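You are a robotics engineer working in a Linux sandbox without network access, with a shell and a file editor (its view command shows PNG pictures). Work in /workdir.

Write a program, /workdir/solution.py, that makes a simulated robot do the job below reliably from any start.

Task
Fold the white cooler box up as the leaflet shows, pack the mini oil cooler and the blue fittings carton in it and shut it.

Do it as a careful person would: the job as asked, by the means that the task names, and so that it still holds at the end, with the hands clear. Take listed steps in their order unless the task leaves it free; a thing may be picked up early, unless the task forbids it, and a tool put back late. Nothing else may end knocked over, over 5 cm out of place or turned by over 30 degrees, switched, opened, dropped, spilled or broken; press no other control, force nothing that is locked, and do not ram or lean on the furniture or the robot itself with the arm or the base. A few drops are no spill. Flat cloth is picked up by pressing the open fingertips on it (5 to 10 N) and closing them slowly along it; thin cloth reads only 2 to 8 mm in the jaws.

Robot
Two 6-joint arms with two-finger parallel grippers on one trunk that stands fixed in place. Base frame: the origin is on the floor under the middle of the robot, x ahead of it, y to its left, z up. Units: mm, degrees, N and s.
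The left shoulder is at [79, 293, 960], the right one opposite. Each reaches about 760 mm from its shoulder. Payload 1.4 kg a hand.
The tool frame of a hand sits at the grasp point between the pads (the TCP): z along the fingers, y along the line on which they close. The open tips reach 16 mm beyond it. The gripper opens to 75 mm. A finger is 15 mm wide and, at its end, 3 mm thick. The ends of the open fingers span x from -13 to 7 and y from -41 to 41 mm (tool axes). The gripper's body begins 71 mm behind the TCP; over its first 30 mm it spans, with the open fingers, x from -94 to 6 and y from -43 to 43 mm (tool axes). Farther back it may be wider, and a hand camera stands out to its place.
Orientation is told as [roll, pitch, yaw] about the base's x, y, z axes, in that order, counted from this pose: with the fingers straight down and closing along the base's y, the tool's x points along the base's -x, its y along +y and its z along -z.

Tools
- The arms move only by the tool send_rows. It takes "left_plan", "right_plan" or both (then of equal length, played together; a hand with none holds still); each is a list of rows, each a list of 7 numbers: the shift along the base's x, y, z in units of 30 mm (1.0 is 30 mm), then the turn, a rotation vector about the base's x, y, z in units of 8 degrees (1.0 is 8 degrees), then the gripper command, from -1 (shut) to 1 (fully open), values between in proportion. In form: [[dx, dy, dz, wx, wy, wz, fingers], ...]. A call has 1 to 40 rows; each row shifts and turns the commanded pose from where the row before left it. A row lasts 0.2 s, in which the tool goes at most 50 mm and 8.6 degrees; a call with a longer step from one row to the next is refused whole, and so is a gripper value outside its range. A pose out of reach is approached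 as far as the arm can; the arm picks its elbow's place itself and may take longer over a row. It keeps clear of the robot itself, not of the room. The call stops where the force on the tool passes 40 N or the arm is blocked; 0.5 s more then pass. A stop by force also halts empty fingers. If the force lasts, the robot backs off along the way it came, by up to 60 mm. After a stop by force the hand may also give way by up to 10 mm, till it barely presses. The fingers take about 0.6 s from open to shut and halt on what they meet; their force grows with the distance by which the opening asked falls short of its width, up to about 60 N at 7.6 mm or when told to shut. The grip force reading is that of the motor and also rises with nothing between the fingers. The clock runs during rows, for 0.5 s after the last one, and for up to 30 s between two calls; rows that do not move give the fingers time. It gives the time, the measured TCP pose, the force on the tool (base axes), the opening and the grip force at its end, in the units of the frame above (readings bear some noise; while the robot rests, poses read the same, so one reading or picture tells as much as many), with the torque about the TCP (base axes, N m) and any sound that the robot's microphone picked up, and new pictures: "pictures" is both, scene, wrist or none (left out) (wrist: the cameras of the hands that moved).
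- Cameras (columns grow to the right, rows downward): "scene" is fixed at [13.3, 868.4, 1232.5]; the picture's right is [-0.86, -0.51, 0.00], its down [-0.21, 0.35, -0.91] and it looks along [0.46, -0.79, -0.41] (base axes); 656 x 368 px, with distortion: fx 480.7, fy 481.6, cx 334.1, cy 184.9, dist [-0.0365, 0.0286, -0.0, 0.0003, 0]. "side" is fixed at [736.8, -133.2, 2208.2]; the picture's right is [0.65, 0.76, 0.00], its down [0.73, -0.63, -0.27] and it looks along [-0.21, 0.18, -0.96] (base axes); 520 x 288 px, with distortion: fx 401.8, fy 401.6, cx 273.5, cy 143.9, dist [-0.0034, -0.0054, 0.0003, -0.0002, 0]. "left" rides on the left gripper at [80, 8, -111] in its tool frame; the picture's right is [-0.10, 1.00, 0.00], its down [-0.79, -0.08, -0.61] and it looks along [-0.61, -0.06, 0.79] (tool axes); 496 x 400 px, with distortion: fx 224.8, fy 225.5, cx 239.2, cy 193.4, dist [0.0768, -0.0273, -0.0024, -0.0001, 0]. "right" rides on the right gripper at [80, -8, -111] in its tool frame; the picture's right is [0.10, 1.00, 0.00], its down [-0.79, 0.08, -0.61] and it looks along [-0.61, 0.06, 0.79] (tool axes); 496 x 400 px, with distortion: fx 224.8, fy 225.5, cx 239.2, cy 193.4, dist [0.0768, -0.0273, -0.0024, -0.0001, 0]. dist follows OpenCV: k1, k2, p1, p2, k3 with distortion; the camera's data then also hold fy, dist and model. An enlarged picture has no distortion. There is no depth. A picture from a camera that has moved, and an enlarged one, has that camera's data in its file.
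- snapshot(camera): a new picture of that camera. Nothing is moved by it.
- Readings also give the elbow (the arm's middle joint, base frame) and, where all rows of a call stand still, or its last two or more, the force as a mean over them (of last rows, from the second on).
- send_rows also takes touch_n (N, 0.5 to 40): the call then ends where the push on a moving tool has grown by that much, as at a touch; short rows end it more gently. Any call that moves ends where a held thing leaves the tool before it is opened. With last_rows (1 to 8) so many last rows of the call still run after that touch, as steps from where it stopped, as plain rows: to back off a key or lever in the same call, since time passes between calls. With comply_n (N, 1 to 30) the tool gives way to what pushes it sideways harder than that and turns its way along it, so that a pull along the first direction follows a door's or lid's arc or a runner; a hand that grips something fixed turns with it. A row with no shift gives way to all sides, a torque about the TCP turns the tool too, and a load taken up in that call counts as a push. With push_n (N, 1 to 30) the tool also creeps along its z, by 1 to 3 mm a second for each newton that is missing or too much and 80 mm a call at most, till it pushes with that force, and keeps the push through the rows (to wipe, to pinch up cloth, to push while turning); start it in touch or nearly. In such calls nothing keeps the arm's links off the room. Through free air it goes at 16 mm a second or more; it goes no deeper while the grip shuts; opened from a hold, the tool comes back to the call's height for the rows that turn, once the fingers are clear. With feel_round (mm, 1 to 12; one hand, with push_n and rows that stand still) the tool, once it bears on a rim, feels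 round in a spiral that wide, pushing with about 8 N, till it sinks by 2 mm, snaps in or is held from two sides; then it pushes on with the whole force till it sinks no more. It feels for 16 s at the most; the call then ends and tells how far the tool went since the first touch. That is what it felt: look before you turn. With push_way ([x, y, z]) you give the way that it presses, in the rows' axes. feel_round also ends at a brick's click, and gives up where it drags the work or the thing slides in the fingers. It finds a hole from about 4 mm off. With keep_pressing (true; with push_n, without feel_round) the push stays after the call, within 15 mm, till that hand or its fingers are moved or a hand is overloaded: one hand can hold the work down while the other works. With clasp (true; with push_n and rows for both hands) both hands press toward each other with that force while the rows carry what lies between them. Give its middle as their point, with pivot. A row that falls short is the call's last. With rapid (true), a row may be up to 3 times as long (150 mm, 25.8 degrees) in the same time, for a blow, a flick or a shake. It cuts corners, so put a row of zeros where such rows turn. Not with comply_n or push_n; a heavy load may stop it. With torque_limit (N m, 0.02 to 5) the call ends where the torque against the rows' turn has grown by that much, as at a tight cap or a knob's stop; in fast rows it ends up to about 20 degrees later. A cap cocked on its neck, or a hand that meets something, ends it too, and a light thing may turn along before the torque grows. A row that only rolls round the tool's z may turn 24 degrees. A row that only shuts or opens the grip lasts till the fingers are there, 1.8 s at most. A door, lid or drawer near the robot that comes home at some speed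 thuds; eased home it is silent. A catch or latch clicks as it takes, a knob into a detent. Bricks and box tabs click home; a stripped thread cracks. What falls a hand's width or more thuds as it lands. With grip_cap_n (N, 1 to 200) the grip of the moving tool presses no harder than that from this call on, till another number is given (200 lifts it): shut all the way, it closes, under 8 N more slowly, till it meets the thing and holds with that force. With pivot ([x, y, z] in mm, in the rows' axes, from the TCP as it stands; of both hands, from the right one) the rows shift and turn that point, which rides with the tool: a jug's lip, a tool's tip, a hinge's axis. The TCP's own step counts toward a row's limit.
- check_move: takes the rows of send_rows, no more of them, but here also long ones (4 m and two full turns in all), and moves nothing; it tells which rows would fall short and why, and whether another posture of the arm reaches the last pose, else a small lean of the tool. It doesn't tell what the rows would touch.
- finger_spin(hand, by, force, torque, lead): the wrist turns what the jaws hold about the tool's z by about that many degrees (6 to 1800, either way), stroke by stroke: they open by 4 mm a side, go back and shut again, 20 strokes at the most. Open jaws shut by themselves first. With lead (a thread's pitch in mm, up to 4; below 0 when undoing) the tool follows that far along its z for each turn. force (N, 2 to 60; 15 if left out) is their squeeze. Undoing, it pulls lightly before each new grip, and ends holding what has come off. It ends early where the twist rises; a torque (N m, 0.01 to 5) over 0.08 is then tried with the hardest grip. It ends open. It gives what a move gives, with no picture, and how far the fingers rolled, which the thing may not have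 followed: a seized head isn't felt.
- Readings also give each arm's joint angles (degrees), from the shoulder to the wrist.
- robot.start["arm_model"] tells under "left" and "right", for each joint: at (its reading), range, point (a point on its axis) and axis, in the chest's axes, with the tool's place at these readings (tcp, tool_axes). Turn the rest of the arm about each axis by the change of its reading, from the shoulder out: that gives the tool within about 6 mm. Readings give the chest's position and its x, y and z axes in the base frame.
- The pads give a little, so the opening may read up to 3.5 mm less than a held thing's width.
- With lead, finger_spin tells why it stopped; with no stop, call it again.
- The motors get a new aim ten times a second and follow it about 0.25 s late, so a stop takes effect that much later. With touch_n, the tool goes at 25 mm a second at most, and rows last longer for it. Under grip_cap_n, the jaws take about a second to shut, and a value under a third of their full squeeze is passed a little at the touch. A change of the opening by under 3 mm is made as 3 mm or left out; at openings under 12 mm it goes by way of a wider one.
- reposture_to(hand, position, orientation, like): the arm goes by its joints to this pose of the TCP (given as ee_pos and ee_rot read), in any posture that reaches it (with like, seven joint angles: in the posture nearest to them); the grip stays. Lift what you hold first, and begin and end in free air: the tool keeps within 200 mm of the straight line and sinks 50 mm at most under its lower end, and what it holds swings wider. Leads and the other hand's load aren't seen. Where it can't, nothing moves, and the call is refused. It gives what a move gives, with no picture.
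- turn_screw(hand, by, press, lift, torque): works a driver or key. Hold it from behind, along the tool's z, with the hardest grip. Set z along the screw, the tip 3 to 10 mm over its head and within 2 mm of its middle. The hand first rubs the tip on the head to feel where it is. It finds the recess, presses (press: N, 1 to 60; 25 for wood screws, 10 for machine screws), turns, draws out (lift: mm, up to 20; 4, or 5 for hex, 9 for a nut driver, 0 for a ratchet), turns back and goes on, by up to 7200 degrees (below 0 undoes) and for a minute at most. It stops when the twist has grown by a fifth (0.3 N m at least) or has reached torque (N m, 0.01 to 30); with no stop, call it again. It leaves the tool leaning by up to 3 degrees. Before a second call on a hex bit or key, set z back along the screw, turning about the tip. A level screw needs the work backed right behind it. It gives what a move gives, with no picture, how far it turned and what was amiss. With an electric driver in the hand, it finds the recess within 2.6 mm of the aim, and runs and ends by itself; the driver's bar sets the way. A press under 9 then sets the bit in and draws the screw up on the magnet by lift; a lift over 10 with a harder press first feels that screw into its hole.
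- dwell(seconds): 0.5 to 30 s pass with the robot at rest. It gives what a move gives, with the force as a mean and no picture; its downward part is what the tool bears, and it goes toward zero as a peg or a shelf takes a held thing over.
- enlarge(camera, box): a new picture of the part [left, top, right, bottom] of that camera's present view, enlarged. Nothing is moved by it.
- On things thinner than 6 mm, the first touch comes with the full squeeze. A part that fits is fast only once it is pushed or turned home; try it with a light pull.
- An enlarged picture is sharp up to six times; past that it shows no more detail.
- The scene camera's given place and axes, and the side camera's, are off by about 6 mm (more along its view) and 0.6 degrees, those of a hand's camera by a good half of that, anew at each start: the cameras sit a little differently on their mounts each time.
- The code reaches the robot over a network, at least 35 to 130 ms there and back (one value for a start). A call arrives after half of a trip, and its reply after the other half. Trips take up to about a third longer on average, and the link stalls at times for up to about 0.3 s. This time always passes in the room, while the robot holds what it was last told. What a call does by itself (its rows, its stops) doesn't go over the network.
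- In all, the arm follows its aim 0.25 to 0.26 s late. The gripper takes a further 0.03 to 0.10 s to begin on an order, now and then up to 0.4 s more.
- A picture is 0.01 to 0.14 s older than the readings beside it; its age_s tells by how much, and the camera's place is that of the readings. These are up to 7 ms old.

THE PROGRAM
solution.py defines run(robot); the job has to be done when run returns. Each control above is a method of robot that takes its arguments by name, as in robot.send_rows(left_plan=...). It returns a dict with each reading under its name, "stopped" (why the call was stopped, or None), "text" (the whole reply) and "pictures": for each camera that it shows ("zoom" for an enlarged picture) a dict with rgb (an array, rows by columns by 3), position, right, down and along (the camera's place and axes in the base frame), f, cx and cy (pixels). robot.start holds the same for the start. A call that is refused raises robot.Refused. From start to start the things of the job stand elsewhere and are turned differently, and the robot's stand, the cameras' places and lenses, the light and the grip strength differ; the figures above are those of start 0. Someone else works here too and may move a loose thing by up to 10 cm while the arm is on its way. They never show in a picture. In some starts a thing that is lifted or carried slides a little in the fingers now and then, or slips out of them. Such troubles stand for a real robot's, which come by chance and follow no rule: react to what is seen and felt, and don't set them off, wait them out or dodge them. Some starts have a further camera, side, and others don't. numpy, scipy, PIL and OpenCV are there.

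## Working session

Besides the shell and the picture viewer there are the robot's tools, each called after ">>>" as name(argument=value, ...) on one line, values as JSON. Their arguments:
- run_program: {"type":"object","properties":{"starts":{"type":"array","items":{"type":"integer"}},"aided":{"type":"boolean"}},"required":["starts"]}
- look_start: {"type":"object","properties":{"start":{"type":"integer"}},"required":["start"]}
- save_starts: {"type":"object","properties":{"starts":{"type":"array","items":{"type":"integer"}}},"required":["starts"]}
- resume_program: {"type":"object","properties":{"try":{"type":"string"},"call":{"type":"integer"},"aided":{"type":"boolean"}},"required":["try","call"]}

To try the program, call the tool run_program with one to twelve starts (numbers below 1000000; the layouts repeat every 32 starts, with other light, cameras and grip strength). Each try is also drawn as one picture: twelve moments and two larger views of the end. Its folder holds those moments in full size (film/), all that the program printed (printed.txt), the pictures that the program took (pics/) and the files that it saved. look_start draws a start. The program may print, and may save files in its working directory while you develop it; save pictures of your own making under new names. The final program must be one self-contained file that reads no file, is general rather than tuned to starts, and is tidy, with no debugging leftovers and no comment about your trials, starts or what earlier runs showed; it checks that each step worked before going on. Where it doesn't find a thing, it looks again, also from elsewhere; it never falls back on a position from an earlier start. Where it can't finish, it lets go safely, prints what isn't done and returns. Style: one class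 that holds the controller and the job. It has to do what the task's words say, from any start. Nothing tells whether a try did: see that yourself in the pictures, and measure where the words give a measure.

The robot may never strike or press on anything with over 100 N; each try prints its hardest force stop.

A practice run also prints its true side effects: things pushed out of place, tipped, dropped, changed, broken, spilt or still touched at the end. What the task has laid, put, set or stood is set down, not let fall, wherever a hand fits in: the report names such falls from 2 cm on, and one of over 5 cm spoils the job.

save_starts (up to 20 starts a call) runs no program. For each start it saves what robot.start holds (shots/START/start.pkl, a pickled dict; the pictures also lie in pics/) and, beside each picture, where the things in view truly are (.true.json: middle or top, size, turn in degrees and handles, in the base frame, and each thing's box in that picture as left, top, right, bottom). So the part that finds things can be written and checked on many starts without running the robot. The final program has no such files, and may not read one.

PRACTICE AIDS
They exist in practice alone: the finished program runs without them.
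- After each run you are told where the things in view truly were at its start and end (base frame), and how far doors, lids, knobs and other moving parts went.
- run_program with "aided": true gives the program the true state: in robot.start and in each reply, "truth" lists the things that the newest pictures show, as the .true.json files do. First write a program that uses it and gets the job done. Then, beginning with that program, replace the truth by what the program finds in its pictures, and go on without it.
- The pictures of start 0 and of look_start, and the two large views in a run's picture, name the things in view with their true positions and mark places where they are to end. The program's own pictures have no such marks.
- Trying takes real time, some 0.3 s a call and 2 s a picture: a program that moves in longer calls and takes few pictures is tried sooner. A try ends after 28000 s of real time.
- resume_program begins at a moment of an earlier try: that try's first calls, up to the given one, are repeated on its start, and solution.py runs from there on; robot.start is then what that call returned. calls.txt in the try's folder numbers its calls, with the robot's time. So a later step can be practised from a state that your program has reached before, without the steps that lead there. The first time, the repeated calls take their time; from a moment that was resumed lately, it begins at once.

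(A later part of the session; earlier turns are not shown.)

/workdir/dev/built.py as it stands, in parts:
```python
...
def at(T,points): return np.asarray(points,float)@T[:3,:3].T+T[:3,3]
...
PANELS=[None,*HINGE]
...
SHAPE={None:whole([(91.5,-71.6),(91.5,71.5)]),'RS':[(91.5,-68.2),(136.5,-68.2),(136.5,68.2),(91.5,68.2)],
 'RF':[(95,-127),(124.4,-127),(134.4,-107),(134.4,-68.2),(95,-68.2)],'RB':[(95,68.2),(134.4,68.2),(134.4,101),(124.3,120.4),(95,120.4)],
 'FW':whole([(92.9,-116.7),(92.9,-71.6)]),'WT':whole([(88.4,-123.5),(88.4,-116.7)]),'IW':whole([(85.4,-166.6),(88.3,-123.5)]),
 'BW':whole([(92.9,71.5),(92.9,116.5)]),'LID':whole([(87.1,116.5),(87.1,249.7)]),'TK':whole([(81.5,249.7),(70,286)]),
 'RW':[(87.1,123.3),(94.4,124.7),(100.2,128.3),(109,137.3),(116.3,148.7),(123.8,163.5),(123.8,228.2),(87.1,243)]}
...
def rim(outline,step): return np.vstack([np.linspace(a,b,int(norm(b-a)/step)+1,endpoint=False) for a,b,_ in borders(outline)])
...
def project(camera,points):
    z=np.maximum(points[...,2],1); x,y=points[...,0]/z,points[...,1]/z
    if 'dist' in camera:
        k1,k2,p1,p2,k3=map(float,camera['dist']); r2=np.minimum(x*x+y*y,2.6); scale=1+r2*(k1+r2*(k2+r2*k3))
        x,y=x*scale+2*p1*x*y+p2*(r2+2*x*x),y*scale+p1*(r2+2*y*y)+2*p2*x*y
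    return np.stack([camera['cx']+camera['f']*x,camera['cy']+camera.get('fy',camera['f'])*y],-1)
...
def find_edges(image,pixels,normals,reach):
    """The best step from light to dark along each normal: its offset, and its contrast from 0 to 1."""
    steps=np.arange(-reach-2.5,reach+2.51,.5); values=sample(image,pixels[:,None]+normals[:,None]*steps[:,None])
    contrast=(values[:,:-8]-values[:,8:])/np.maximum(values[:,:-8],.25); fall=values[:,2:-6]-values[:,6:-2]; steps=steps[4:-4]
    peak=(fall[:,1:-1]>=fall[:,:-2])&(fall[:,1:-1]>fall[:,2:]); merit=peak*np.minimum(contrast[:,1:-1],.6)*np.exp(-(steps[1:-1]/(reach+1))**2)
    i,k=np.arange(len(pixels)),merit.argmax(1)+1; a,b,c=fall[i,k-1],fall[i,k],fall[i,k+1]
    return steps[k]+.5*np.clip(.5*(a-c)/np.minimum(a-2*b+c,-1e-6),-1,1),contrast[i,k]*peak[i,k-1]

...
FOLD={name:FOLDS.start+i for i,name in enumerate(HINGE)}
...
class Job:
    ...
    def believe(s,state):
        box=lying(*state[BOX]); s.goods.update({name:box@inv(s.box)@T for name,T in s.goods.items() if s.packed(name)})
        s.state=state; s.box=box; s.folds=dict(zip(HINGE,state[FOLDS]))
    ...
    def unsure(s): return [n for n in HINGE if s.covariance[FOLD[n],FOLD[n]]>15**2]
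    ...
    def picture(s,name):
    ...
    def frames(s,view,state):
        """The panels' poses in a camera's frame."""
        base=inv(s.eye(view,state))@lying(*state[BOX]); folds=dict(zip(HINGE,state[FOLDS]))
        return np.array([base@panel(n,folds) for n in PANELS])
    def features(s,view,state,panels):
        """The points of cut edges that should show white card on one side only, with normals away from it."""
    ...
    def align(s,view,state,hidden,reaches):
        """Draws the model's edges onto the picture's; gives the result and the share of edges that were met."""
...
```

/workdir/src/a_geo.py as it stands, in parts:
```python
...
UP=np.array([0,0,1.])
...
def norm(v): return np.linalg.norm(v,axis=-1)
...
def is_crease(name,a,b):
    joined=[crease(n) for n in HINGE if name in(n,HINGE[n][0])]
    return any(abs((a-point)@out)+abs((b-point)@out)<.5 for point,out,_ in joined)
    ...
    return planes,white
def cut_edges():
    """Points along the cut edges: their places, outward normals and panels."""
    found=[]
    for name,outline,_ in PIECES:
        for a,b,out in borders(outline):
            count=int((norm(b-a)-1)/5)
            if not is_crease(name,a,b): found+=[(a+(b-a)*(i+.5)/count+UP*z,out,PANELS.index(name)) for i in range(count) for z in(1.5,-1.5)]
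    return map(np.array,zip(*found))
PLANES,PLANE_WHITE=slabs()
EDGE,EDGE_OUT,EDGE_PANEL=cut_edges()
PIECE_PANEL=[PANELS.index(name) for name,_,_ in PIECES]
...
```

```bash
cd /workdir; cat src/h_job.py dev/dv.py; cat dev/st.sh dev/tr.sh dev/build.py
```

```text
    # ---- Keeping track

    def look(s,*hands,search=(120,40)):
        """Takes a picture with each of these hands; gives the pictures, each of which tells whether it shows the box."""
        views=[s.picture(hand) for hand in hands]
        for view in views: view.found=s.fit(view,*search)
        return views
    def lookouts(s):
        """Takes the open hands to one lookout after another."""
        for poses in LOOKOUTS: s.rise(); s.goto({h:s.hover(h,Key(poses[h],width=75)) for h in HANDS}); yield
    def survey(s):
        """Finds the blank, the goods and the free part of the table."""
        views,unfitted=[],HANDS
        for _ in s.lookouts():
            unfitted=[hand for hand in unfitted if not s.fit_fingers(hand)]
            for hand in HANDS: views+=s.look(hand,search=(120,40) if any(view.found for view in views) else(280,180))
        if not any(view.found for view in views): raise Unfinished('find the blank')
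        for view in views: view.eye=s.eye(view,s.state)
        for name in SIZE:
            if not s.spot(name,views,380): raise Unfinished('find the '+name)
        s.chart(views)
    def check(s,*hands,goods=()):
        """Makes sure that the box, or else these goods, are still to be seen near where they were."""
        views=s.look(*hands,search=(0,0) if goods else(120,40))
        if not(all(s.spot(name,views,12) or s.spot(name,views,120) for name in goods) if goods else any(view.found for view in views)):
            s.missing.update(goods); raise Trouble('something is not where it was')
    def review(s):
        """Looks, from the lookouts too if need be, until it is known where things are and how the flaps stand."""
        s.rise(); found=False
        for i,_ in enumerate(itertools.chain([None],s.lookouts())):
            views=s.look(*(h for h in HANDS if i or norm((s.key[h].T-PARK[h])[:2,3])>5)); found|=any(view.found for view in views)
            s.missing={name for name in s.missing if not(s.spot(name,views,15) or s.spot(name,views,380 if i else 120))}
            if found and not s.missing and not s.unsure(): return
        if s.missing or not found: raise Unfinished('find the '+(min(s.missing) if found else 'box'))
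    def until(s,what,done,step,places=None,tries=8):
        """Repeats a step until what it is for is seen to be done. Where it has no room, the box is brought to another place."""
        for _ in range(tries):
            if done(): return
            try: step()
            except NoRoom:
                if places: s.bring(places); continue
            except Trouble: s.let_go()
            s.review()
        if not done(): raise Unfinished(what)

    # ---- Making room

    def swept(s,*stops):
        """The cells of the chart that the box covers on its way through these poses."""
        parts=[cloud(s.folds,[name]) for name in PANELS]; poses=[between(a,b,t) for a,b in zip((s.box,*stops),stops) for t in np.linspace(0,1,7)]
        return footprint(*(at(T,part) for T in poses for part in parts))
    def in_the_way(s,name,area): return not s.packed(name) and(footprint(outline_of(name,s.goods[name]))&area).any()
    def route(s,places):
        """The best of these places for the box, the stops on a way there that keeps off the furniture, and the room that this takes."""
        best=(np.inf,)
        for place,detour in itertools.product(places,((0,0,0),(-45,0,0),(-45,-45,0),(0,-45,0))):
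            goal=lying(*place); stops=[shift(detour)@between(s.box,goal,.5)]*any(detour)+[goal]; swept=s.swept(*stops); area=grown(swept,6)
            cost=np.dot(apart(s.box@MIDDLE,goal@MIDDLE),(1,3))+2*norm(detour)+400*s.tried[place]+150*sum(s.in_the_way(name,area) for name in SIZE)
            cost+=5*(grown(swept,4)&s.blocked).sum()+50*(swept&s.blocked).sum()
            if cost<best[0]: best=(cost,place,stops,area)
        return best
    def park(s,name,area):
        """Puts one of the goods down on the table, off an area of the chart."""
        others=footprint(*(outline_of(n,T) for n,T in s.goods.items() if n!=name)); rated=[]
        free=~(area|grown(s.blocked|others,6))&(CHART[...,:2]>s.edges+10).all(2); distance=cv2.distanceTransform(free.astype('u1'),cv2.DIST_L2,3)*CELL
        for x,y,yaw in itertools.product(range(300,660,20),range(-340,200,20),range(-60,120,30)):
            goal=lying(x,y,yaw,TABLE); cells=((at(goal,rim(rectangle(*SIZE[name][:2]),30))-CHART[0,0])/CELL).round().astype(int); room=distance[cells[:,0],cells[:,1]].min()
            reach=goal[:3,3]-SHOULDER['right']
            if room>0: rated.append((.3*max(norm(reach[:2]),450)+.05*abs(reach@goal[:3,1])+.05*apart(goal,s.goods[name])[0]-min(room,40),goal))
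        if not rated: raise NoRoom
        goals=[goal for _,goal in sorted(rated,key=itemgetter(0))[:80:4]]
        for goal in goals:
            with suppress(NoRoom): return s.shift(name,goal)
        s.drag(name,90*unit((goals[0]-s.goods[name])[:3,3]+(1e-6,0,0)))
    def advance(s,goal):
        """Takes the box as far towards a goal as one hold allows."""
        flat=s.is_flat(); parts=1+int(np.divide(apart(s.box@MIDDLE,goal@MIDDLE),(170,42)).max()) if flat else 1
        for more in(1,2,4):
            with suppress(NoRoom): return(s.slide if flat else s.carry)(between(s.box,goal,1/parts/more))
        raise NoRoom
    def is_flat(s): return max(s.folds['RS'],s.folds['LS'])<60
    def lies_at(s,goal): return np.less(apart(s.box@MIDDLE,goal@MIDDLE),(24,6) if s.is_flat() else(12,3.5)).all()
    def bring(s,places):
        _,place,stops,area=s.route(places); s.tried[place]+=1
        for name in SIZE: s.until('move the %s aside'%name,lambda:not s.in_the_way(name,area),partial(s.park,name,area))
        for stop in stops: s.until('move the box',partial(s.lies_at,stop),partial(s.advance,stop),tries=9)

    # ---- The job

    def stand(s,name,least,places):
        s.until('fold the flap '+name,lambda:s.folds[name]>=least,lambda:s.nip(name) if s.folds[name]<15.5 else s.turn(name),places)
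    def fold_front(s):
        """The wall top has to give before the inner wall does: only then do the two spring down into the slots."""
        if s.folds['FW']+s.folds['WT']+s.folds['IW']<15.5: s.nip('WT')
        elif s.folds['FW']<30: s.hoist()
        else: s.roll()
    def pack(s,name):
        try: s.shift(name,s.box@BERTH[name])
        except NoRoom: s.park(name,grown(s.swept(s.box),6))
    def packed(s,name):
        """Whether one of the goods lies within the walls, with room for the lid's flaps round it."""
        outline=outline_of(name,inv(s.box)@s.goods[name])
        return s.folds['FW']>80 and(abs(outline[:,:2]-(0,3))<(80,56)).all()
    def is_shut(s): return s.folds['BW']+s.folds['LID']>175
    def work(s):
        s.survey()
        for name in sorted(FOR_SIDE,key=lambda name:s.route(FOR_SIDE[name])[0]): s.bring(FOR_SIDE[name]); s.stand(name,78,FOR_SIDE[name])
        s.bring(FOR_FRONT)
        for name in('RF','LF','LB','RB'): s.until('fold the ear '+name,lambda:s.folds[name]>=70,partial(s.ear,name),FOR_FRONT)
        s.until('lock the front wall',lambda:s.clicks>=2,s.fold_front,FOR_FRONT,tries=12)
        for name in SIZE: s.until('pack the '+name,partial(s.packed,name),partial(s.pack,name),tries=8)
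        s.bring(FOR_WINGS)
        for name,least in(('RW',87),('LW',87),('TK',42)): s.stand(name,least,FOR_WINGS)
        s.bring(FOR_LID)
        s.until('shut the lid',s.is_shut,lambda:s.lift() if s.folds['BW']<15 else s.shut(),FOR_LID)
        s.goto({h:Key(PARK[h],width=75) for h in HANDS})
def run(robot):
    job=Job(robot)
    try: job.work()
    except(Trouble,Unfinished,robot.Refused) as why: job.let_go(); print('Not done: could not',why)
"""dev subclass of the built Job: logging, comparison with the truth, resume"""
import sys,pickle,copy,time,os,traceback
import built
from built import *
np.set_printoptions(precision=1,suppress=True,linewidth=200)
SHORT={'left side':'LS','right side':'RS','left front ear':'LF','right front ear':'RF','left back ear':'LB','right back ear':'RB','front wall':'FW','wall top':'WT','inner wall':'IW','back wall':'BW','lid':'LID','left lid wing':'LW','right lid wing':'RW','lid flap':'TK'}
PV={'LS':(-91.5,0),'RS':(91.5,0),'FW':(0,-71.6),'BW':(0,71.5)}
SKIP=('jl','robot','views','snaps','trace','skip','rescue','stop','t0')
def fmt(v): return ','.join('%.0f'%x for x in v)
class Dev(Job):
    friction=False; rescue=True; skip=0; stop=999
    def __init__(s,robot,resume=None):
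        s.views=[]; s.jl=[]; s.snaps={}; s.trace=[]; s.t0=time.time()
        if resume:
            s.__dict__.update(pickle.load(open('/workdir/runs/%s/snaps.pkl'%resume[0],'rb'))[resume[1]]); s.robot=robot; s.__dict__.setdefault('trail',dict.fromkeys(HANDS,FRICTION)); s.friction=False; s.skip=s.index; s.index=0; s.depth=0; s.line=''
            return
        s.n=0; s.tf={}; s.tb=None; s.tg={}; s.line=''; s.index=0; s.depth=0; s.tilt=0; super().__init__(robot); s.truth(robot.start)
    def truth(s,r):
        T={}
        for t in r.get('truth',[]):
            n=t['name']
            if n in SIZE: s.tg[n]=np.r_[t['centre'],t['yaw'],t.get('tilt',0)]
            elif n=='white cooler box': T['']=t
            elif 'now' in t:
                k=SHORT.get(n.replace('white cooler box','').strip(' :,-()').replace("'s ",''))
                if k: T[k]=t; s.tf[k]=t['now']
        if '' in T:
            c=T['']['centre']; s.tb=np.r_[c[:2],T['']['yaw']]; s.tilt=T[''].get('tilt',0); A=np.array([(0,0)]+[PV[n] for n in PV if n in T],float); B=np.array([c[:2]]+[T[n]['pivot'][:2] for n in PV if n in T],float)
            if len(A)>2:
                z=((B-B.mean(0))@[1,1j]*np.conj((A-A.mean(0))@[1,1j])).sum(); z/=abs(z); o=B.mean(0)@[1,1j]-z*(A.mean(0)@[1,1j]); s.tb=np.array([o.real,o.imag,np.degrees(np.angle(z))])
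    def call(s,name,**k):
        r=super().call(name,**k); s.n+=1; s.truth(r)
        if r.get('heard'): s.say('HEARD(%s)'%r['heard'])
        if r.get('stopped'): s.trace.append('%d STOPTEXT '%s.n+r['text'][:420].replace('\n',' | ')); s.say('STOP%d(%s)'%(s.n,r['stopped'][:50]))
        if name=='send_rows':
            for h in HANDS:
                if h+'_plan' in k: s.jl.append((s.n,h,ik(h,s.commanded[h]),s.joints_for(h,s.key[h].T),s.joints(h),s.lag[h].copy(),s.key[h].force,s.miss(h)))
            B=inv(lying(*s.tb)) if s.tb is not None else np.eye(4)
            s.trace.append('%d t%.0f '%(s.n,r['time'])+' '.join('%s want %s at %s F%s w%.1f'%(h[0],fmt(at(inv(s.box)@s.key[h].T,s.key[h].contact)),fmt(at(inv(s.box)@s.true_pose(h),s.key[h].contact)),fmt(-B[:3,:3]@r[h+'_wrist_force']),r[h+'_width']) for h in HANDS if h+'_plan' in k)
                +' | '+' '.join('%s%.0f'%kv for kv in s.tf.items() if abs(kv[1]-s.__dict__.setdefault('shown',{}).get(kv[0],0))>.9)+' B%s t%s'%(fmt(s.tb) if s.tb is not None else'',s.tilt)); s.shown=dict(s.tf)
        return r
    def say(s,t): s.line+=' '+t
    def flush(s):
        if s.line: print(s.line.strip()[:230],flush=True); s.trace.append('## '+s.line)
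        s.line=''
    def fit(s,view,*search):
        rec=dict(n=s.n,view=view,search=search,state=s.state.copy(),cov=s.covariance.copy(),card=dict(s.card),goods=dict(s.goods),tf=dict(s.tf),tb=s.tb,tg=dict(s.tg),last={k:v for k,v in s.last.items() if k not in('pictures','truth','arm_model')},mounts=s.mounts)
        ok=super().fit(view,*search); met=s.align(view,s.state,s.unsure(),(2.5,))[2]; rec.update(view=None,name=view.name,camera=view.camera,after=s.state.copy(),ok=ok); s.views.append(rec)
        s.say('%s%d%s'%(view.name[0],met*99.9,'' if ok else'!')); return ok
    def choose(s,options,*a,**k):
        r=super().choose(options,*a,**k); m=r[1]; s.say('%s%s:%s(%s)'%(m.func.__name__[:-5],''.join(x[:3] for x in m.args if isinstance(x,str)),r[0][0].upper(),','.join(map(str,m.keywords.values())))); return r
    def slide(s,goal): super().slide(goal); s.say('slid to %s'%fmt(planar(goal)))
    def let_go(s): s.say('TROUBLE(%s)'%str(sys.exc_info()[1])[:40]); super().let_go()
    def compare(s):
        if s.tb is None: return
        e=s.state[BOX]-s.tb; e[2]=(e[2]+180)%360-180; was=s.__dict__.get('told',{}); s.told=dict(s.tf); bad={}
        s.say('B%s e%s'%(fmt(s.tb),fmt(e)))
        for n,a in s.tf.items():
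            d=s.folds[n]-a
            if abs(a-was.get(n,0))>3 or abs(d)>5: s.say('%s%.0f%+.0f%s'%(n,a,d,'?'*(n in s.unsure())))
            if abs(d)>7 or n in s.unsure(): bad[n]=a
        if s.rescue and(bad or norm(e[:2])>30):
            st=s.state.copy(); s.say('RESCUE')
            if norm(e[:2])>30: st[BOX]=s.tb; s.doubt(BOX,(10,10,3))
            for n,a in bad.items(): st[FOLD[n]]=a; s.covariance[FOLD[n]]=s.covariance[:,FOLD[n]]=0; s.doubt(FOLD[n],2)
            s.believe(st)
    def spot(s,name,views,radius):
        ok=super().spot(name,views,radius)
        if ok and name in s.tg:
            g=s.tg[name]; e=planar(inv(lying(g[0],g[1],g[3]))@lying(*s.tb)@inv(s.box)@s.goods[name]); e[2]=(e[2]+90)%180-90; s.say('%s@%s e%s'%(name[:4],fmt(g),fmt(e)))
        elif not ok: s.say('%s!%d'%(name[:4],radius))
        return ok
    def fit_fingers(s,hand): ok=super().fit_fingers(hand); s.say('ff%s%d'%(hand[0],ok)); return ok
    def snap(s):
        s.snaps[s.n]=copy.deepcopy({k:v for k,v in s.__dict__.items() if k not in SKIP}); s.snaps[s.n]['last'].pop('pictures',None); s.say('[%d t%.0f]'%(s.n,s.last['time']))
    def review(s):
        try: super().review()
        except Unfinished:
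            s.say('LOST')
            if not s.rescue: raise
            for n in s.missing: g=s.tg[n]; s.goods[n]=lying(g[0],g[1],g[3],g[2]-13)
            s.missing=set()
        s.compare(); s.snap(); s.flush()
        if s.last['time']>s.stop: raise Unfinished('stop')
    def top(s,f,*a,**k):
        if s.depth==0:
            s.index+=1
            if s.index<s.skip: return
        s.depth+=1
        try: f(*a,**k)
        finally: s.depth-=1
    def survey(s):
        def f(): Job.survey(s); s.probe(); s.say('edges %s'%fmt(s.edges)); s.compare(); s.index+=1; s.snap(); s.index-=1; s.flush()
        s.top(f)
    def probe(s):
        if not s.friction: return
        out=[]
        def goq(Q,n=2):
            P={}
            for h,q in Q.items():
                T=fk(h,q); was=s.commanded[h]; s.commanded[h]=T; P[h+'_plan']=[(np.r_[(T[:3,3]-was[:3,3])/30/n,rotvec(T[:3,:3]@was[:3,:3].T)/8/n,1]).tolist()]*n
            s.call('send_rows',**P)
        for x,y,lean in((330,200,5),(480,160,30)):
            P={h:np.array([x,SIDE[h]*y,850.]) for h in HANDS}; s.goto({h:Key(pose(P[h],leaning(h,P[h],lean)),width=75) for h in HANDS}); Q={h:ik(h,s.commanded[h]) for h in HANDS}; w=np.array([1,1,-1,1,1,1])
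            for a in(3,0,None,-3,0,None,.3,.6,.3,0,-.3,-.6,-.9,-1.2,-1.5):
                if a is None: s.call('dwell',seconds=2)
                else: goq({h:Q[h]+a*w for h in HANDS})
                out.append((x,a,{h:(s.joints(h)-Q[h])*w for h in HANDS}))
        pickle.dump(out,open('probe.pkl','wb'))
    def bring(s,places):
        if s.depth==0 and s.index+1==s.skip:
            for p in places: s.tried[p]=0
        s.top(super().bring,places)
    def until(s,*a,**k): s.top(super().until,*a,**k)
    def route(s,places): r=super().route(places); s.say('>%s%s'%(fmt(r[1]),'+via'*(len(r[2])-1))); return r
    def save(s):
        s.flush(); pickle.dump(s.jl,open('jl.pkl','wb')); pickle.dump(s.views,open('views.pkl','wb')); pickle.dump(s.snaps,open('snaps.pkl','wb')); open('trace.txt','w').write('\n'.join(s.trace)+'\n')
        open('steps.txt','w').write('\n'.join(t[3:] for t in s.trace if t.startswith('##'))+'\n')
def go(robot,resume=None,cls=Dev,**options):
    if resume and isinstance(resume[-1],str):
        import glob
        resume=[(f.split('/')[-2],n) for r in resume for f in glob.glob('/workdir/runs/%s_*/snaps.pkl'%r) for n,v in pickle.load(open(f,'rb')).items() if abs(v['last']['time']-robot.start['time'])<.3 and norm(np.subtract(v['last']['right_ee_pos'],robot.start['right_ee_pos']))<2][-1]
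    options['stop']=options.get('stop',999)+robot.start['time']
    s=cls(robot,resume); s.__dict__.update(options); out=sys.stdout; sys.stdout=open(os.devnull,'w')
    try: s.work(); s.say('DONE')
    except(Trouble,Unfinished) as e: s.say('UNFINISHED %r'%e)
    except Exception: s.say('CRASH'); s.trace.append('## '+traceback.format_exc())
    finally: last=s.line; s.save(); sys.stdout=out; print(last[-60:],'t%.0f real %.0f'%(s.last['time'],time.time()-s.t0))
#!/bin/bash
sed -E 's/ [lr](9[0-9]|8[0-9])\b//g; s/ e-?[0-9],-?[0-9],-?[0-9]\b//g; s/stopped in row [0-9]+ //g' /workdir/runs/$1/steps.txt | cut -c1-${2:-210}
#!/bin/bash
# tr.sh RUN a b [hand to drop]
awk -v a=$2 -v b=$3 '$1>=a&&$1<=b' /workdir/runs/$1/trace.txt | sed -E "s/ ${4:-x} want [^F]*F[^ ]* w[0-9.]*//" | cut -c1-170
import glob
open('/workdir/dev/built.py','w').write(''.join(open(f).read() for f in sorted(glob.glob('/workdir/src/?_*.py'))))
```

```bash
cd /workdir; dev/st.sh 071_start10 260 | tail -22; dev/tr.sh 071_start10 509 620
```

```text
 >375,40,-52 >370,80,-100 nipWT:L(26,0,1,50) STOP232((left hand): the arm was blocked) TROUBLE((left hand): the arm w) B351,48,3 WT7-0 [235 t358]
 nipWT:L(26,0,1,42) l73 B351,51,3 RF83+4 WT15-1 [250 t380]
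 nipWT:L(26,-7,1,42) B350,51,3 WT22-1 [262 t399]
 hoistWT:R(0,0,1,15,75) B350,51,3 RF86-1 FW38+2 [282 t432]
 roll:R(20,0,-1) l78 r79 HEARD(click, click) l74 B351,50,3 RF90+0 IW100-0 WT79+1 RS89-1 FW90+1 LS89-2 [310 t473]
 shiftmin:R(12,-1,0,24) r0! mini@583,-263,753,40,0 r0! mini@349,70,756,3,0 B351,50,3 [327 t497]
 shiftblu:R(0,-1,0,24) r0! blue@413,-254,753,122,0 r0! r0! blue!15 blue!120 blue@325,16,756,-178,0 B351,49,3 [348 t520]
 >528,70,54 carry:L(RS,20,-15,1) l38 l56 B521,67,53 [363 t539]
 nipRW:L(0,0,-1,50) l0! B522,67,54 RW26-2 [377 t558]
 turnRW:L(0,12,-1,28) l48 B524,68,53 RW97+1 [392 t584]
 nipLW:L(0,0,1,50) l72 l79 B524,68,53 LW27-1 [405 t604]
 turnLW:L(-20,0,1,15) l0! B524,68,54 LW96-0 [419 t629]
 nipTK:L(0,0,1,34) l77 B524,68,54 TK15+1 [434 t650]
 >535,110,58 carry:L(RS,20,-15,1) l69 l63 l74 B530,102,59 RS88-7 RESCUE [449 t670]
 nipTK:L(0,0,-1,34) l63 l79 B530,102,58 TK27+1 [462 t691]
 turnTK:L(0,-12,-1,28) B535,102,60 TK47+0 [476 t709]
 >410,50,10 carry:L(LS,20,-15,1) l74 l73 B404,49,11 [488 t725]
 liftRW:L(0,0,-1,0.15) l46 l71 l63 r78 B402,50,12 BW25+1 [509 t757]
 push:L(0,30,-90,32) r77 l0! tuck:R(0,12,-1) stop:L(0,0,-1) r0! TROUBLE(something is not where it was) l0! r0! l21! r26! l0! r0! l0! r19! l0! r52! LOST B402,46,12 BW46+44 LID29+31 RESCUE [538 t796]
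 push:L(0,0,-90,32) r72 l67 tuck:R(0,12,-1) stop:L(0,0,-1) r0! TROUBLE(something is not where it was) l0! r0! l23! r30! l0! r0! l0! r19! l0! r58 B403,43,12 BW49+41 LID31+29 TK52-5 RESCUE [568 t833]
 push:L(0,15,-90,32) r69 l0! tuck:R(0,12,-1) stop:L(0,0,-1) r0! r0! r74 B404,43,12 RS90+7 RB90-2 BW87+1 LID95-2 TK84+2 [613 t899]
 DONE
510 t764 l want 0,270,165 at 0,270,168 F-1,-0,-0 w0.0 r want 0,-68,138 at 4,-69,141 F2,0,0 w0.0 |  B402,50,12 t0
513 t766 r want -0,-68,61 at -0,-68,60 F0,-0,-1 w0.0 |  B402,50,12 t0
514 t768 r want 0,-68,47 at -2,-68,45 F1,4,-13 w0.0 |  B402,50,12 t0
515 t770 l want 0,270,79 at -1,271,77 F1,0,-2 w0.0 r want 0,-68,47 at -2,-68,45 F1,1,-13 w0.0 |  B402,50,12 t0
516 t770 l want 0,270,79 at -2,270,78 F-1,-1,2 w0.0 |  B402,50,12 t0
517 t771 l want 0,270,79 at -1,270,79 F1,1,-0 w0.0 |  B402,50,12 t0
519 t772 l want 0,270,79 at -1,270,79 F0,0,1 w0.0 r want 0,-68,47 at -2,-68,45 F1,2,-13 w0.0 |  B402,50,12 t0
520 t777 l want -0,-0,88 at -2,3,90 F-1,-2,-1 w0.0 r want 0,-68,47 at -2,-67,45 F2,3,-13 w0.0 | LB90 BW91 LID58 TK50 B402,51,13 t0
521 t780 r want -0,-67,131 at 2,-65,132 F-1,0,0 w57.1 | FW90 RB90 B402,51,12 t0
523 t782 l want -13,11,114 at -9,10,116 F0,-0,1 w12.1 | LID48 B403,46,12 t0
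524 t782 l want -13,11,135 at -10,10,135 F1,-1,1 w12.1 | RF90 B403,46,13 t0
527 t785 l want -66,137,239 at -65,137,242 F2,-0,0 w75.0 r want -140,-195,239 at -139,-191,242 F-2,0,-2 w75.0 | LB88 LF90 RB86 BW46 LID29 B402,46,13 t0
530 t789 l want -51,134,239 at -51,131,239 F-0,-1,1 w75.0 r want -125,-198,239 at -125,-199,240 F-0,-0,-0 w75.0 |  B402,46,13 t0
533 t793 l want 23,148,288 at 25,147,287 F-1,1,-1 w75.0 r want -63,-243,288 at -62,-245,287 F1,-1,1 w75.0 |  B402,46,12 t0
536 t796 l want 24,240,228 at 25,240,229 F-1,-0,-1 w75.0 r want -102,-326,228 at -104,-327,226 F-0,0,-1 w75.0 |  B402,46,12 t0
539 t800 l want -0,175,219 at -1,177,219 F-1,-0,1 w0.0 r want -0,-69,216 at -0,-66,219 F4,0,2 w0.0 |  B402,46,12 t0
542 t803 r want -0,-68,61 at -1,-67,62 F-1,-0,-0 w0.0 |  B402,46,12 t0
543 t805 r want -0,-68,47 at -3,-65,43 F1,1,-12 w0.0 |  B402,46,12 t0
544 t806 l want -0,173,148 at -0,175,148 F-1,-1,0 w0.0 r want -0,-68,47 at -3,-65,43 F2,2,-13 w0.0 |  B402,46,12 t0
545 t807 l want -0,173,148 at -1,172,146 F-1,-1,-0 w0.0 |  B402,46,12 t0
546 t808 l want -0,173,148 at -1,174,148 F-1,1,1 w0.0 |  B402,46,12 t0
548 t809 l want 0,173,148 at -1,174,148 F0,1,1 w0.0 r want -0,-68,47 at -4,-65,43 F2,1,-13 w0.0 |  B402,46,12 t0
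549 t810 l want 0,173,148 at 0,173,148 F1,0,0 w0.0 |  B402,46,12 t0
550 t814 l want -0,-0,88 at 1,-2,90 F2,-2,-1 w0.0 r want -0,-68,47 at -3,-62,40 F2,0,-10 w0.0 | IW98 WT81 RB90 BW90 LID58 B402,46,13 t0
551 t817 r want 0,-67,131 at 2,-68,129 F-2,0,1 w56.8 | LB90 B403,44,13 t0
553 t819 l want -0,13,117 at -2,13,115 F0,-0,1 w12.1 | BW86 LID46 TK52 B403,43,12 t0
554 t820 l want -0,13,137 at -2,13,137 F-2,1,-1 w12.1 | BW82 LID44 B403,43,12 t0
557 t822 l want -65,139,239 at -64,139,241 F-1,1,-0 w75.0 r want -139,-192,239 at -140,-193,237 F-2,-1,-1 w74.8 | LB88 RB86 BW49 LID31 B403,43,12 t0
560 t827 l want -50,136,239 at -50,135,238 F-1,2,0 w75.0 r want -124,-196,239 at -122,-195,239 F-1,-0,-1 w74.8 |  B403,43,12 t0
563 t830 l want 25,150,288 at 26,150,287 F3,-2,1 w75.0 r want -62,-240,288 at -61,-241,288 F0,-2,-0 w74.8 |  B403,43,12 t0
566 t833 l want 25,242,228 at 26,241,228 F-0,1,0 w75.0 r want -102,-324,228 at -102,-324,226 F1,-0,1 w74.8 |  B403,43,12 t0
569 t837 l want 0,165,222 at -1,166,224 F-2,1,0 w0.0 r want 0,-68,218 at -2,-69,221 F3,-0,0 w0.0 |  B403,43,12 t0
572 t840 r want -0,-68,61 at -0,-67,62 F2,1,-1 w0.0 |  B403,43,12 t0
573 t842 r want -0,-68,47 at -0,-66,43 F-0,1,-10 w0.0 |  B403,43,12 t0
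574 t843 l want -0,163,151 at 2,163,149 F-0,1,-0 w0.0 r want -0,-68,47 at -0,-66,43 F-0,0,-11 w0.0 |  B403,43,12 t0
575 t844 l want -0,163,151 at -2,163,147 F-1,-1,-0 w0.0 |  B403,43,12 t0
576 t845 l want -0,163,151 at -0,164,152 F0,0,1 w0.0 |  B403,43,12 t0
578 t846 l want -0,163,151 at -0,163,152 F-0,-0,0 w0.0 r want -0,-68,47 at -0,-66,43 F0,1,-12 w0.0 |  B403,43,12 t0
579 t850 l want -0,-0,88 at -2,-2,93 F2,-3,-1 w0.0 r want -0,-68,47 at 0,-63,41 F-1,1,-12 w0.0 | BW90 LID56 B403,43,12 t0
580 t853 r want 0,-67,132 at -0,-66,132 F-3,-1,1 w57.0 | LB90 RB90 B403,41,12 t0
582 t854 r want -0,-67,114 at 1,-66,115 F-1,-0,-1 w57.0 |  B403,41,12 t0
583 t855 r want -0,-67,114 at 2,-68,116 F-1,-0,0 w57.0 |  B403,41,12 t0
584 t856 r want -0,-67,114 at -1,-67,114 F-1,0,-0 w57.0 |  B403,41,12 t0
585 t857 r want -0,-68,98 at -2,-73,95 F0,0,-1 w57.0 | LID61 TK60 B403,41,12 t0
586 t860 l want 0,88,5 at -1,90,8 F-0,-0,-1 w0.0 |  B403,41,12 t0
587 t861 l want 0,88,5 at -3,89,2 F1,-1,-0 w0.0 |  B403,41,12 t0
588 t862 l want 0,88,5 at 1,86,6 F1,0,0 w0.0 |  B403,41,12 t0
589 t864 l want 0,75,-2 at -0,79,-3 F1,-0,-15 w0.0 |  B403,41,12 t0
590 t866 r want 0,-60,87 at -2,-58,84 F4,3,-1 w57.1 | LB89 RB89 BW84 LID69 TK80 B403,44,12 t0
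592 t867 r want -0,-57,82 at -2,-52,80 F-1,3,-2 w51.3 | LID70 TK91 B403,44,12 t0
593 t868 r want -0,-57,82 at -2,-53,80 F-1,2,-3 w51.5 |  B403,44,12 t0
594 t869 r want -0,-57,82 at -2,-53,79 F4,2,-2 w51.5 |  B403,44,12 t0
595 t870 r want -0,-57,82 at -2,-53,82 F2,4,-1 w51.3 | TK89 B403,44,12 t0
596 t871 r want -0,-54,74 at -2,-51,75 F-3,1,-2 w46.6 | LID72 TK97 B403,44,12 t0
597 t872 r want -0,-54,74 at -2,-51,75 F2,3,-1 w46.6 |  B403,44,12 t0
598 t873 r want -0,-54,74 at -2,-51,75 F2,3,-2 w46.6 |  B403,44,12 t0
599 t873 r want -0,-54,74 at -2,-51,74 F0,2,-2 w46.6 |  B403,44,12 t0
600 t875 r want 0,-55,60 at -1,-53,61 F-2,2,-2 w44.0 | BW85 LID77 TK101 B403,44,12 t0
601 t875 r want 0,-55,60 at -2,-53,61 F2,2,-3 w44.0 |  B403,44,12 t0
602 t876 r want 0,-55,60 at -1,-53,61 F1,3,-3 w44.0 |  B403,44,12 t0
603 t877 r want 0,-55,60 at -1,-53,61 F2,3,-4 w44.0 |  B403,44,12 t0
604 t880 r want -0,-16,57 at 4,-22,50 F2,0,-1 w50.3 | LB90 RB90 BW88 LID90 TK89 B404,44,12 t0
605 t882 l want 0,92,120 at 1,93,122 F-0,-0,0 w0.0 |  B404,44,12 t0
606 t884 l want 18,279,158 at 21,277,162 F1,-2,2 w0.0 |  B404,44,12 t0
607 t886 r want -0,-17,46 at 4,-24,41 F-0,-0,-10 w53.4 | BW89 LID94 TK86 B404,44,12 t0
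609 t896 r want -0,-17,91 at 8,-30,87 F-1,-1,0 w53.4 | BW87 LID95 TK84 B404,43,12 t0
611 t899 l want -66,143,239 at -65,144,239 F-0,1,-0 w75.0 r want -133,-190,239 at -129,-203,236 F-1,-0,1 w75.0 |  B404,43,12 t0
614 t901 l want 20,281,158 at 22,277,158 F1,0,0 w75.0 r want -115,-345,158 at -113,-353,158 F-1,1,-0 w75.0 |  B404,43,12 t0
```

```bash
cd /workdir; ls dev | tr '\n' ' '; ls runs/071_start10/pics | tail -45 | tr '\n' ' '; ls -t dev/*.py | head -12
```

```text
__pycache__ aid.py base.py blk.py build.py built.py cal.pkl ctl.py dry.py dry2.py dv.py e1.py e2.py e3.py e4.py e5.py e6.py ed.py fold.py geo.py job.py lay.py lg.py m1.png m2.png map.py map2.py map3.py map4.py map5.py model.pkl mont.py ortho.png ortho.py st.sh t1.py t2.py t3.py t3b.py t4.py t5.py t6.py t7.py t8.py tr.sh v1.py 591_right.png 593_right.json 593_right.png 594_left.json 594_left.png 600_left.json 600_left.png 606_right.json 606_right.png 609_left.json 609_left.png 610_right.json 610_right.png 612_left.json 612_left.png 613_right.json 613_right.png 615_left.json 615_left.png 616_right.json 616_right.png 618_left.json 618_left.png 619_right.json 619_right.png 621_left.json 621_left.png 622_right.json 622_right.png 624_right.json 624_right.png 625_left.json 625_left.png 631_left.json 631_left.png 635_right.json 635_right.png 646_right.json 646_right.png 665_right.json 665_right.png 667_left.json 667_left.png 668_right.json 668_right.png dev/built.py
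dev/e6.py
dev/dv.py
dev/e5.py
dev/e4.py
dev/e3.py
dev/dry2.py
dev/ed.py
dev/map4.py
dev/map5.py
dev/v1.py
dev/build.py
```

```bash
cd /workdir; cat dev/v1.py | head -40; cat dev/e6.py | head -30
```

```text
"""offline: survey logs"""
import sys,pickle,time; sys.path.insert(0,'/workdir/dev'); import build
from built import *
np.set_printoptions(precision=2,suppress=True,linewidth=200)
class Replay:
    def __init__(s,L): s.L=L; s.start=L[0][2]; s.i=0
    def snapshot(s,camera,box=None): r=s.L[s.i][2]; s.i+=1; return r
    enlarge=snapshot
def draw(s,v,state=None):
    im=v.camera['rgb'].copy(); im[~v.seen]//=2; _,_,px,n=s.features(v,s.state if state is None else state,np.ones(15,bool))
    if len(px):
        o,c=find_edges(v.white,px,n,2.5)
        for p,g in zip(px,(c>.3)&(abs(o)<1.5)): cv2.circle(im,tuple(p.round().astype(int).tolist()),1,(0,255,0) if g else(255,0,0),-1)
    return im
def truth(r): return {t['name']:t for t in r.get('truth',[])}
if __name__=='__main__':
  for st in('10','42'):
    L=pickle.load(open(f'/workdir/runs/007_start{st}/log.pkl','rb')); R=Replay(L); s=Job(R)
    for h,i in(('left',4),('right',31)):
        order=iter((i+1,i)); R.enlarge=lambda **k:L[next(order)][2]; print(st,h,s.fit_fingers(h),untwist(s.mount(h,s.state)@inv(s.mounts[h])),pickle.load(open('/workdir/dev/model.pkl','rb'))[st,h][2][:3])
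  for n in(0,2,5,7,10,13,14,19):
    L=pickle.load(open(f'/workdir/runs/065_start{n}/log.pkl','rb')); R=Replay(L); s=Job(R); t=time.time(); V=[]; b=truth(R.start)['white cooler box']; out=''
    for i,h in((2,'left'),(4,'right'),(7,'left'),(8,'right'),(0,'scene')):
        R.i=i; s.last.update(L[i-1 if i else 0][2]); v=s.picture(h); ok=s.fit(v,*((70,10) if V and any(x.ok for x in V) else(280,180))); v.ok=ok; V.append(v)
        out+=' %s %.2f'%(ok,s.align(v,s.state,[],(2.5,))[2])
    print(n,out,s.state[BOX]-np.r_[b['centre'][:2],b['yaw']],'%.1fs'%(time.time()-t))
    pickle.dump((s.state,s.covariance,V),open(f'/tmp/s{n}.pkl','wb'))
import sys,pickle; sys.path.insert(0,'dev')
from dv import *
s=Dev(None,('067_start10',222)); s.choose(*s.nips('WT')); s.folds['WT']=20; s.choose(*s.hoists()); s.folds['FW']=46; s.choose(*s.rolls()); print(s.line)
```

```bash
cd /workdir; cat > dev/vw.py <<'E'
"""offline: recorded views.  vw.py RUN n n n -> /tmp/vw.png (features at belief with true folds)"""
import sys,pickle; sys.path.insert(0,'/workdir/dev'); import build
from built import *
np.set_printoptions(precision=1,suppress=True,linewidth=200)
class Off(Job):
    def __init__(s,rec):
        s.rec=rec; s.last=rec['last']; s.mounts=rec['mounts']; s.card=dict(rec['card']); s.goods={}; s.covariance=rec['cov'].copy(); s.believe(rec['state'].copy()); s.goods=dict(rec['goods']); s.view=s.picture(rec['name'])
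    def call(s,name,**k): return {'pictures':{s.rec['name']:s.rec['camera']}}
    def true_state(s):
        st=s.rec['after'].copy()
        for n,a in s.rec['tf'].items(): st[FOLD[n]]=a
        return st
def views(run): return pickle.load(open('/workdir/runs/%s/views.pkl'%run,'rb'))
def draw(s,state,z=1):
    v=s.view; im=v.camera['rgb'].copy(); im[~v.seen]=im[~v.seen]*.7; im=cv2.resize(im,None,fx=z,fy=z); fr=s.frames(v,state)
    for i,n in enumerate(PANELS):
        P=at(fr[i],rim(SHAPE[n],4)); P=P[P[:,2]>30]
        for p in project(v.camera,P):
            x,y=((p+.5)*z).astype(int)
            if 0<=x<im.shape[1] and 0<=y<im.shape[0]: im[y,x]=(0,120,255)
    _,_,px,n=s.features(v,state,np.ones(15,bool))
    if len(px):
        o,c=find_edges(v.white,px,n,2.5)
        for p,g in zip(px,(c>.3)&(abs(o)<1.5)): cv2.circle(im,tuple(((p+.5)*z).astype(int).tolist()),1,(0,255,0) if g else(255,0,0),-1)
    cv2.putText(im,'%d %s n%d'%(s.rec['n'],v.name,len(px)),(4,14),0,.5,(255,255,0)); return im
def sheet(ims,path='/tmp/vw.png',cols=3):
    ims=ims+[ims[0]*0]*(-len(ims)%cols); cv2.imwrite(path,np.vstack([np.hstack(ims[i:i+cols]) for i in range(0,len(ims),cols)])[...,::-1])
if __name__=='__main__':
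    V={r['n']:r for r in views(sys.argv[1])}; ims=[]
    for n in map(int,sys.argv[2:]): s=Off(V[n]); ims.append(draw(s,s.true_state()))
    sheet(ims)
E
OMP_NUM_THREADS=1 python3 -c "
import sys;sys.path.insert(0,'dev')
from vw import *
print([(r['n'],r['name'][0],r['ok']) for r in views('071_start10') if r['n']>505])"; OMP_NUM_THREADS=1 python3 dev/vw.py 071_start10 511 512 522 581 591 610
```

```text
[(509, 'l', True), (509, 'r', True), (512, 'r', True), (512, 'l', True), (518, 'l', False), (522, 'r', False), (526, 'l', False), (526, 'r', False), (529, 'l', False), (529, 'r', False), (532, 'l', False), (532, 'r', False), (535, 'l', False), (535, 'r', False), (538, 'l', False), (538, 'r', False), (541, 'r', True), (541, 'l', True), (547, 'l', True), (552, 'r', False), (556, 'l', False), (556, 'r', False), (559, 'l', False), (559, 'r', False), (562, 'l', False), (562, 'r', False), (565, 'l', False), (565, 'r', False), (568, 'l', False), (568, 'r', True), (571, 'r', True), (571, 'l', True), (577, 'l', False), (581, 'r', True), (591, 'r', False), (610, 'r', False), (613, 'l', True), (613, 'r', True)]Traceback (most recent call last):
  File "/workdir/dev/vw.py", line 30, in <module>
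    for n in map(int,sys.argv[2:]): s=Off(V[n]); ims.append(draw(s,s.true_state()))
                                          ~^^^
KeyError: 511
```

```bash
cd /workdir; OMP_NUM_THREADS=1 python3 dev/vw.py 071_start10 518 522 552 581 591 610
```

```text
(no output)
```

View /tmp/vw.png

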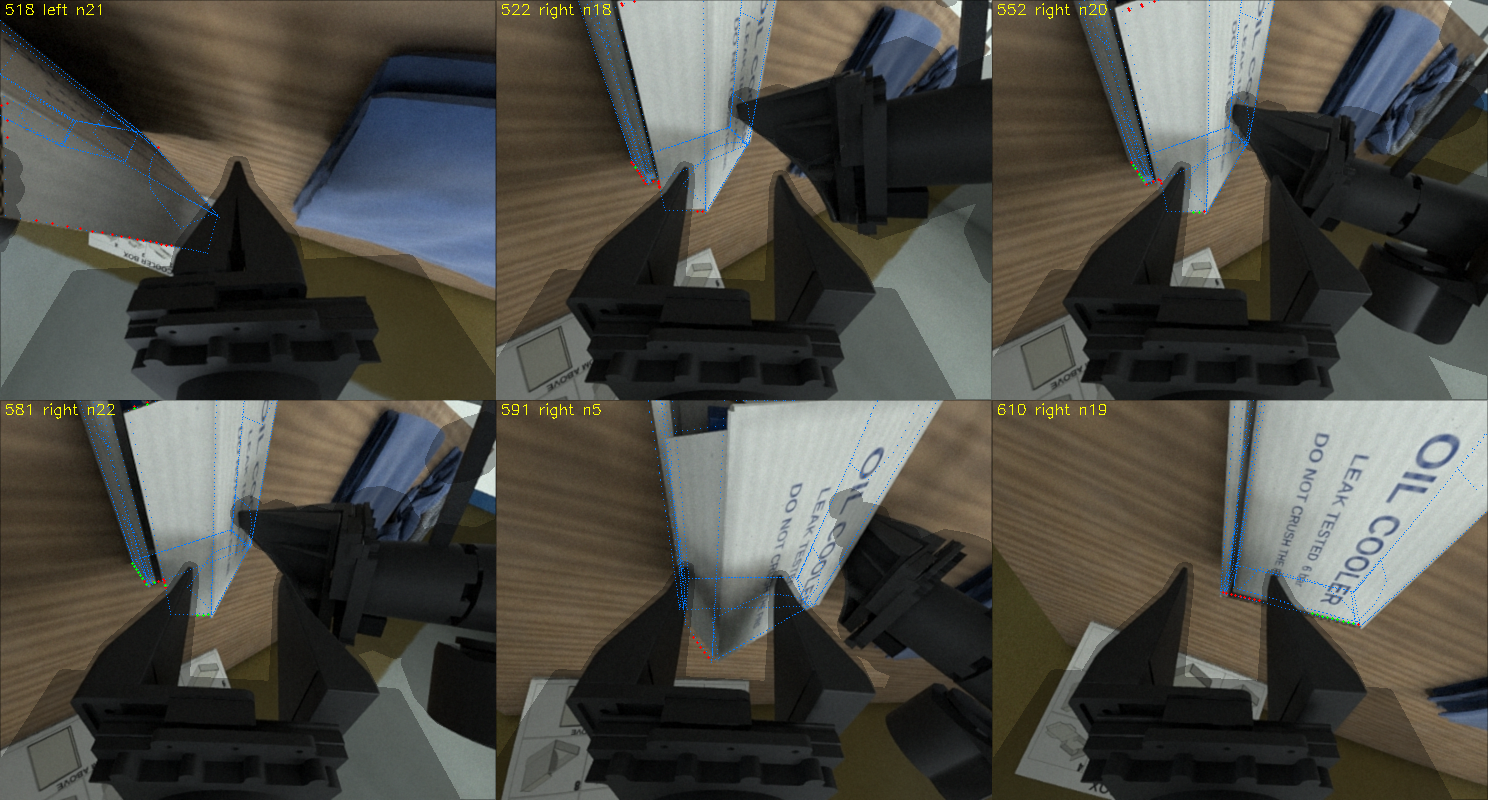

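```bash
cd /workdir; cp -r src /tmp/src_ctx10; cat > dev/v2.py <<'E'
"""offline single-step regression on recorded views"""
from vw import *
import time
def test(runs,lo=0,show=False):
    for run in runs:
        out=[]; t=time.time(); E=[]
        for r in views(run):
            if r['n']<lo or r['tb'] is None: continue
            s=Off(r); un=s.unsure(); ok=s.fit(s.view,*r['search']); n=len(s.features(s.view,s.state,np.ones(15,bool))[0]); met=s.align(s.view,s.state,s.unsure(),(2.5,))[2]
            e={k:s.folds[k]-a for k,a in r['tf'].items() if k not in s.unsure()}; e0={k:r['after'][FOLD[k]]-a for k,a in r['tf'].items() if k in e}
            if ok and r['ok']: E.append((np.abs(list(e.values())).mean(),np.abs(list(e0.values())).mean(),norm(s.state[BOX][:2]-r['tb'][:2]),norm(r['after'][BOX][:2]-r['tb'][:2]),met))
            bad=' '.join('%s%+.0f(%+.0f)'%(k,e[k],e0[k]) for k in e if abs(e[k])>5 and abs(e[k]-e0[k])>2)
            if ok!=r['ok'] or bad or(ok and un and s.unsure()): out.append('%d%s %d>%d n%d m%.0f %s %s'%(r['n'],r['name'][0],r['ok'],ok,n,met*100,bad,s.unsure() or''))
        print(run,len(E),np.round(np.mean(E,0),2).tolist(),'%.0fs'%(time.time()-t)); print('  '+' | '.join(out)[:1500],flush=True)
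if __name__=='__main__': test(sys.argv[1:])
E
python3 - <<'E'
import sys; sys.path.insert(0,'dev'); from ed import *
sub('src/a_geo.py',('''def cut_edges():
    """Points along the cut edges: their places, outward normals and panels."""''','''def edges():
    """Points along the cut edges and the creases' outsides: their places, outward normals and panels."""'''),
('''            count=int((norm(b-a)-1)/5)
            if not is_crease(name,a,b): found+=[(a+(b-a)*(i+.5)/count+UP*z,out,PANELS.index(name)) for i in range(count) for z in(1.5,-1.5)]''',
'''            step,faces=(8,[-1.5]) if is_crease(name,a,b) else(5,[1.5,-1.5]); count=int((norm(b-a)-1)/step)
            found+=[(a+(b-a)*(i+.5)/count+UP*z,out,PANELS.index(name)) for i in range(count) for z in faces]'''),('=cut_edges()','=edges()'))
E
ls runs | tail -14 | tr '\n' ' '; cd dev; OMP_NUM_THREADS=1 python3 v2.py 071_start10 > /tmp/a.txt & cd /workdir/dev; sleep 2; OMP_NUM_THREADS=1 python3 v2.py 067_start1 067_start5; wait; cat /tmp/a.txt
```

```text
065_start5 065_start7 066_start1 066_start10 066_start2 066_start5 067_start1 067_start10 067_start2 067_start5 068_start10 069_start10 070_start10 071_start10 067_start1 119 [0.68, 0.64, 13.41, 13.4, 0.85] 150s
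  75l 0>1 n39 m100   | 222l 1>1 n102 m98  ['LF'] | 269r 0>1 n26 m27   | 343l 0>1 n179 m87 IW-16(+30) WT+17(+24)  | 343r 1>1 n183 m83 IW-17(+2) WT+18(+22)  | 380r 1>1 n185 m60 IW-14(-9) WT+15(+11)  | 464l 1>0 n150 m2  ['FW', 'IW'] | 464r 1>1 n155 m82 IW-9(-4) WT+13(+7)  | 467l 1>1 n363 m63  ['FW', 'IW'] | 467r 1>1 n129 m84 WT+7(+0) ['FW', 'IW'] | 470l 1>1 n154 m60  ['IW'] | 473l 1>1 n110 m95  ['IW'] | 497l 1>1 n221 m71 FW+58(+34) ['IW'] | 497r 1>1 n180 m77 WT+25(+7) FW-42(+34) ['IW'] | 500l 1>1 n296 m77 IW+30(+38) WT+23(+13)  | 500r 1>1 n186 m74 IW+50(+38)  | 525r 0>1 n98 m80 IW-8(-4) WT+18(+6) FW-6(-25) RF+5(-0) 
067_start5 121 [0.45, 0.46, 2.85, 2.86, 0.88] 80s
  239l 1>1 n87 m99  ['RF'] | 256l 1>1 n141 m94  ['LF'] | 275l 1>1 n111 m90  ['LB'] | 373l 1>0 n131 m21 WT+26(+18) ['FW', 'IW'] | 373r 1>1 n188 m79 WT+7(+18) IW-8(-19)  | 395r 1>1 n194 m77 WT+19(+14) IW-19(-14)  | 417r 1>1 n169 m84 WT+18(+12) IW-17(-21) 
071_start10 66 [0.77, 0.79, 5.86, 5.9, 0.84] 48s
  434l 1>1 n116 m91 TK-6(+1)  | 522r 0>1 n62 m100   | 526l 0>1 n63 m79   | 526r 0>1 n50 m78   | 532l 0>1 n69 m80 BW+57(+44) LID+46(+31)  | 535r 0>1 n78 m62 BW+49(+44) LID+48(+31)  | 538r 0>1 n69 m72   | 552r 0>1 n58 m98   | 556r 0>1 n73 m58   | 559l 0>1 n135 m66 BW+52(+41) LID+40(+29)  | 565l 0>1 n80 m52 BW+56(+41) LID+38(+29)  | 565r 0>1 n80 m60 BW+53(+41) LID+44(+29)  | 577l 0>1 n69 m64   | 591r 0>1 n42 m86   | 610r 0>1 n66 m89  
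```

```bash
cd /workdir/dev; cat > /tmp/t.py <<'E'
import sys; sys.path.insert(0,'/workdir/dev')
from vw import *
ims=[]
for run,n,h in(('071_start10',434,'left'),('067_start5',239,'left'),('067_start5',256,'left'),('071_start10',449,'left')):
    r=[r for r in views(run) if r['n']==n and r['name']==h][0]; s=Off(r); print(s.unsure(),{k:round(s.folds[k]) for k in s.unsure()}); s.fit(s.view,*r['search']); print({k:round(s.folds[k]-a,1) for k,a in r['tf'].items()},s.unsure()); ims.append(draw(s,s.state,1.5))
sheet(ims,cols=2)
E
OMP_NUM_THREADS=1 python3 /tmp/t.py
```

```text
['TK'] {'TK': 20}
{'RF': np.float64(0.1), 'IW': np.float64(-0.1), 'WT': np.float64(1.3), 'RS': np.float64(-1.3), 'FW': np.float64(1.1), 'LS': np.float64(-1.0), 'LB': np.float64(0.1), 'LF': np.float64(0.3), 'RB': np.float64(0.7), 'LW': np.float64(-1.1), 'BW': np.float64(-0.2), 'LID': np.float64(0.3), 'RW': np.float64(-2.3), 'TK': np.float64(-6.1)} []
['RF'] {'RF': 85}
{'LB': np.float64(1.0), 'BW': np.float64(0.0), 'LW': np.float64(-0.1), 'LS': np.float64(-1.3), 'LID': np.float64(0.0), 'TK': np.float64(-0.2), 'LF': np.float64(0.8), 'RB': np.float64(0.7), 'RW': np.float64(-0.3), 'FW': np.float64(-0.1), 'RS': np.float64(-2.1), 'WT': np.float64(0.2), 'IW': np.float64(-0.0), 'RF': np.float64(-0.2)} ['RF']
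['LF'] {'LF': 85}
{'LB': np.float64(0.8), 'BW': np.float64(0.0), 'LW': np.float64(-0.1), 'LS': np.float64(-0.6), 'LID': np.float64(0.0), 'TK': np.float64(-0.2), 'LF': np.float64(-2.2), 'RB': np.float64(0.7), 'RW': np.float64(-0.3), 'FW': np.float64(-0.0), 'RS': np.float64(-0.6), 'WT': np.float64(0.1), 'IW': np.float64(-0.1), 'RF': np.float64(0.1)} ['LF']
[] {}
{'RF': np.float64(0.1), 'IW': np.float64(-0.1), 'WT': np.float64(1.5), 'RS': np.float64(-8.3), 'FW': np.float64(0.2), 'LS': np.float64(0.2), 'LB': np.float64(0.3), 'LF': np.float64(0.3), 'RB': np.float64(-1.3), 'LW': np.float64(-0.9), 'BW': np.float64(-0.1), 'LID': np.float64(0.2), 'RW': np.float64(-2.3), 'TK': np.float64(-0.9)} []
```

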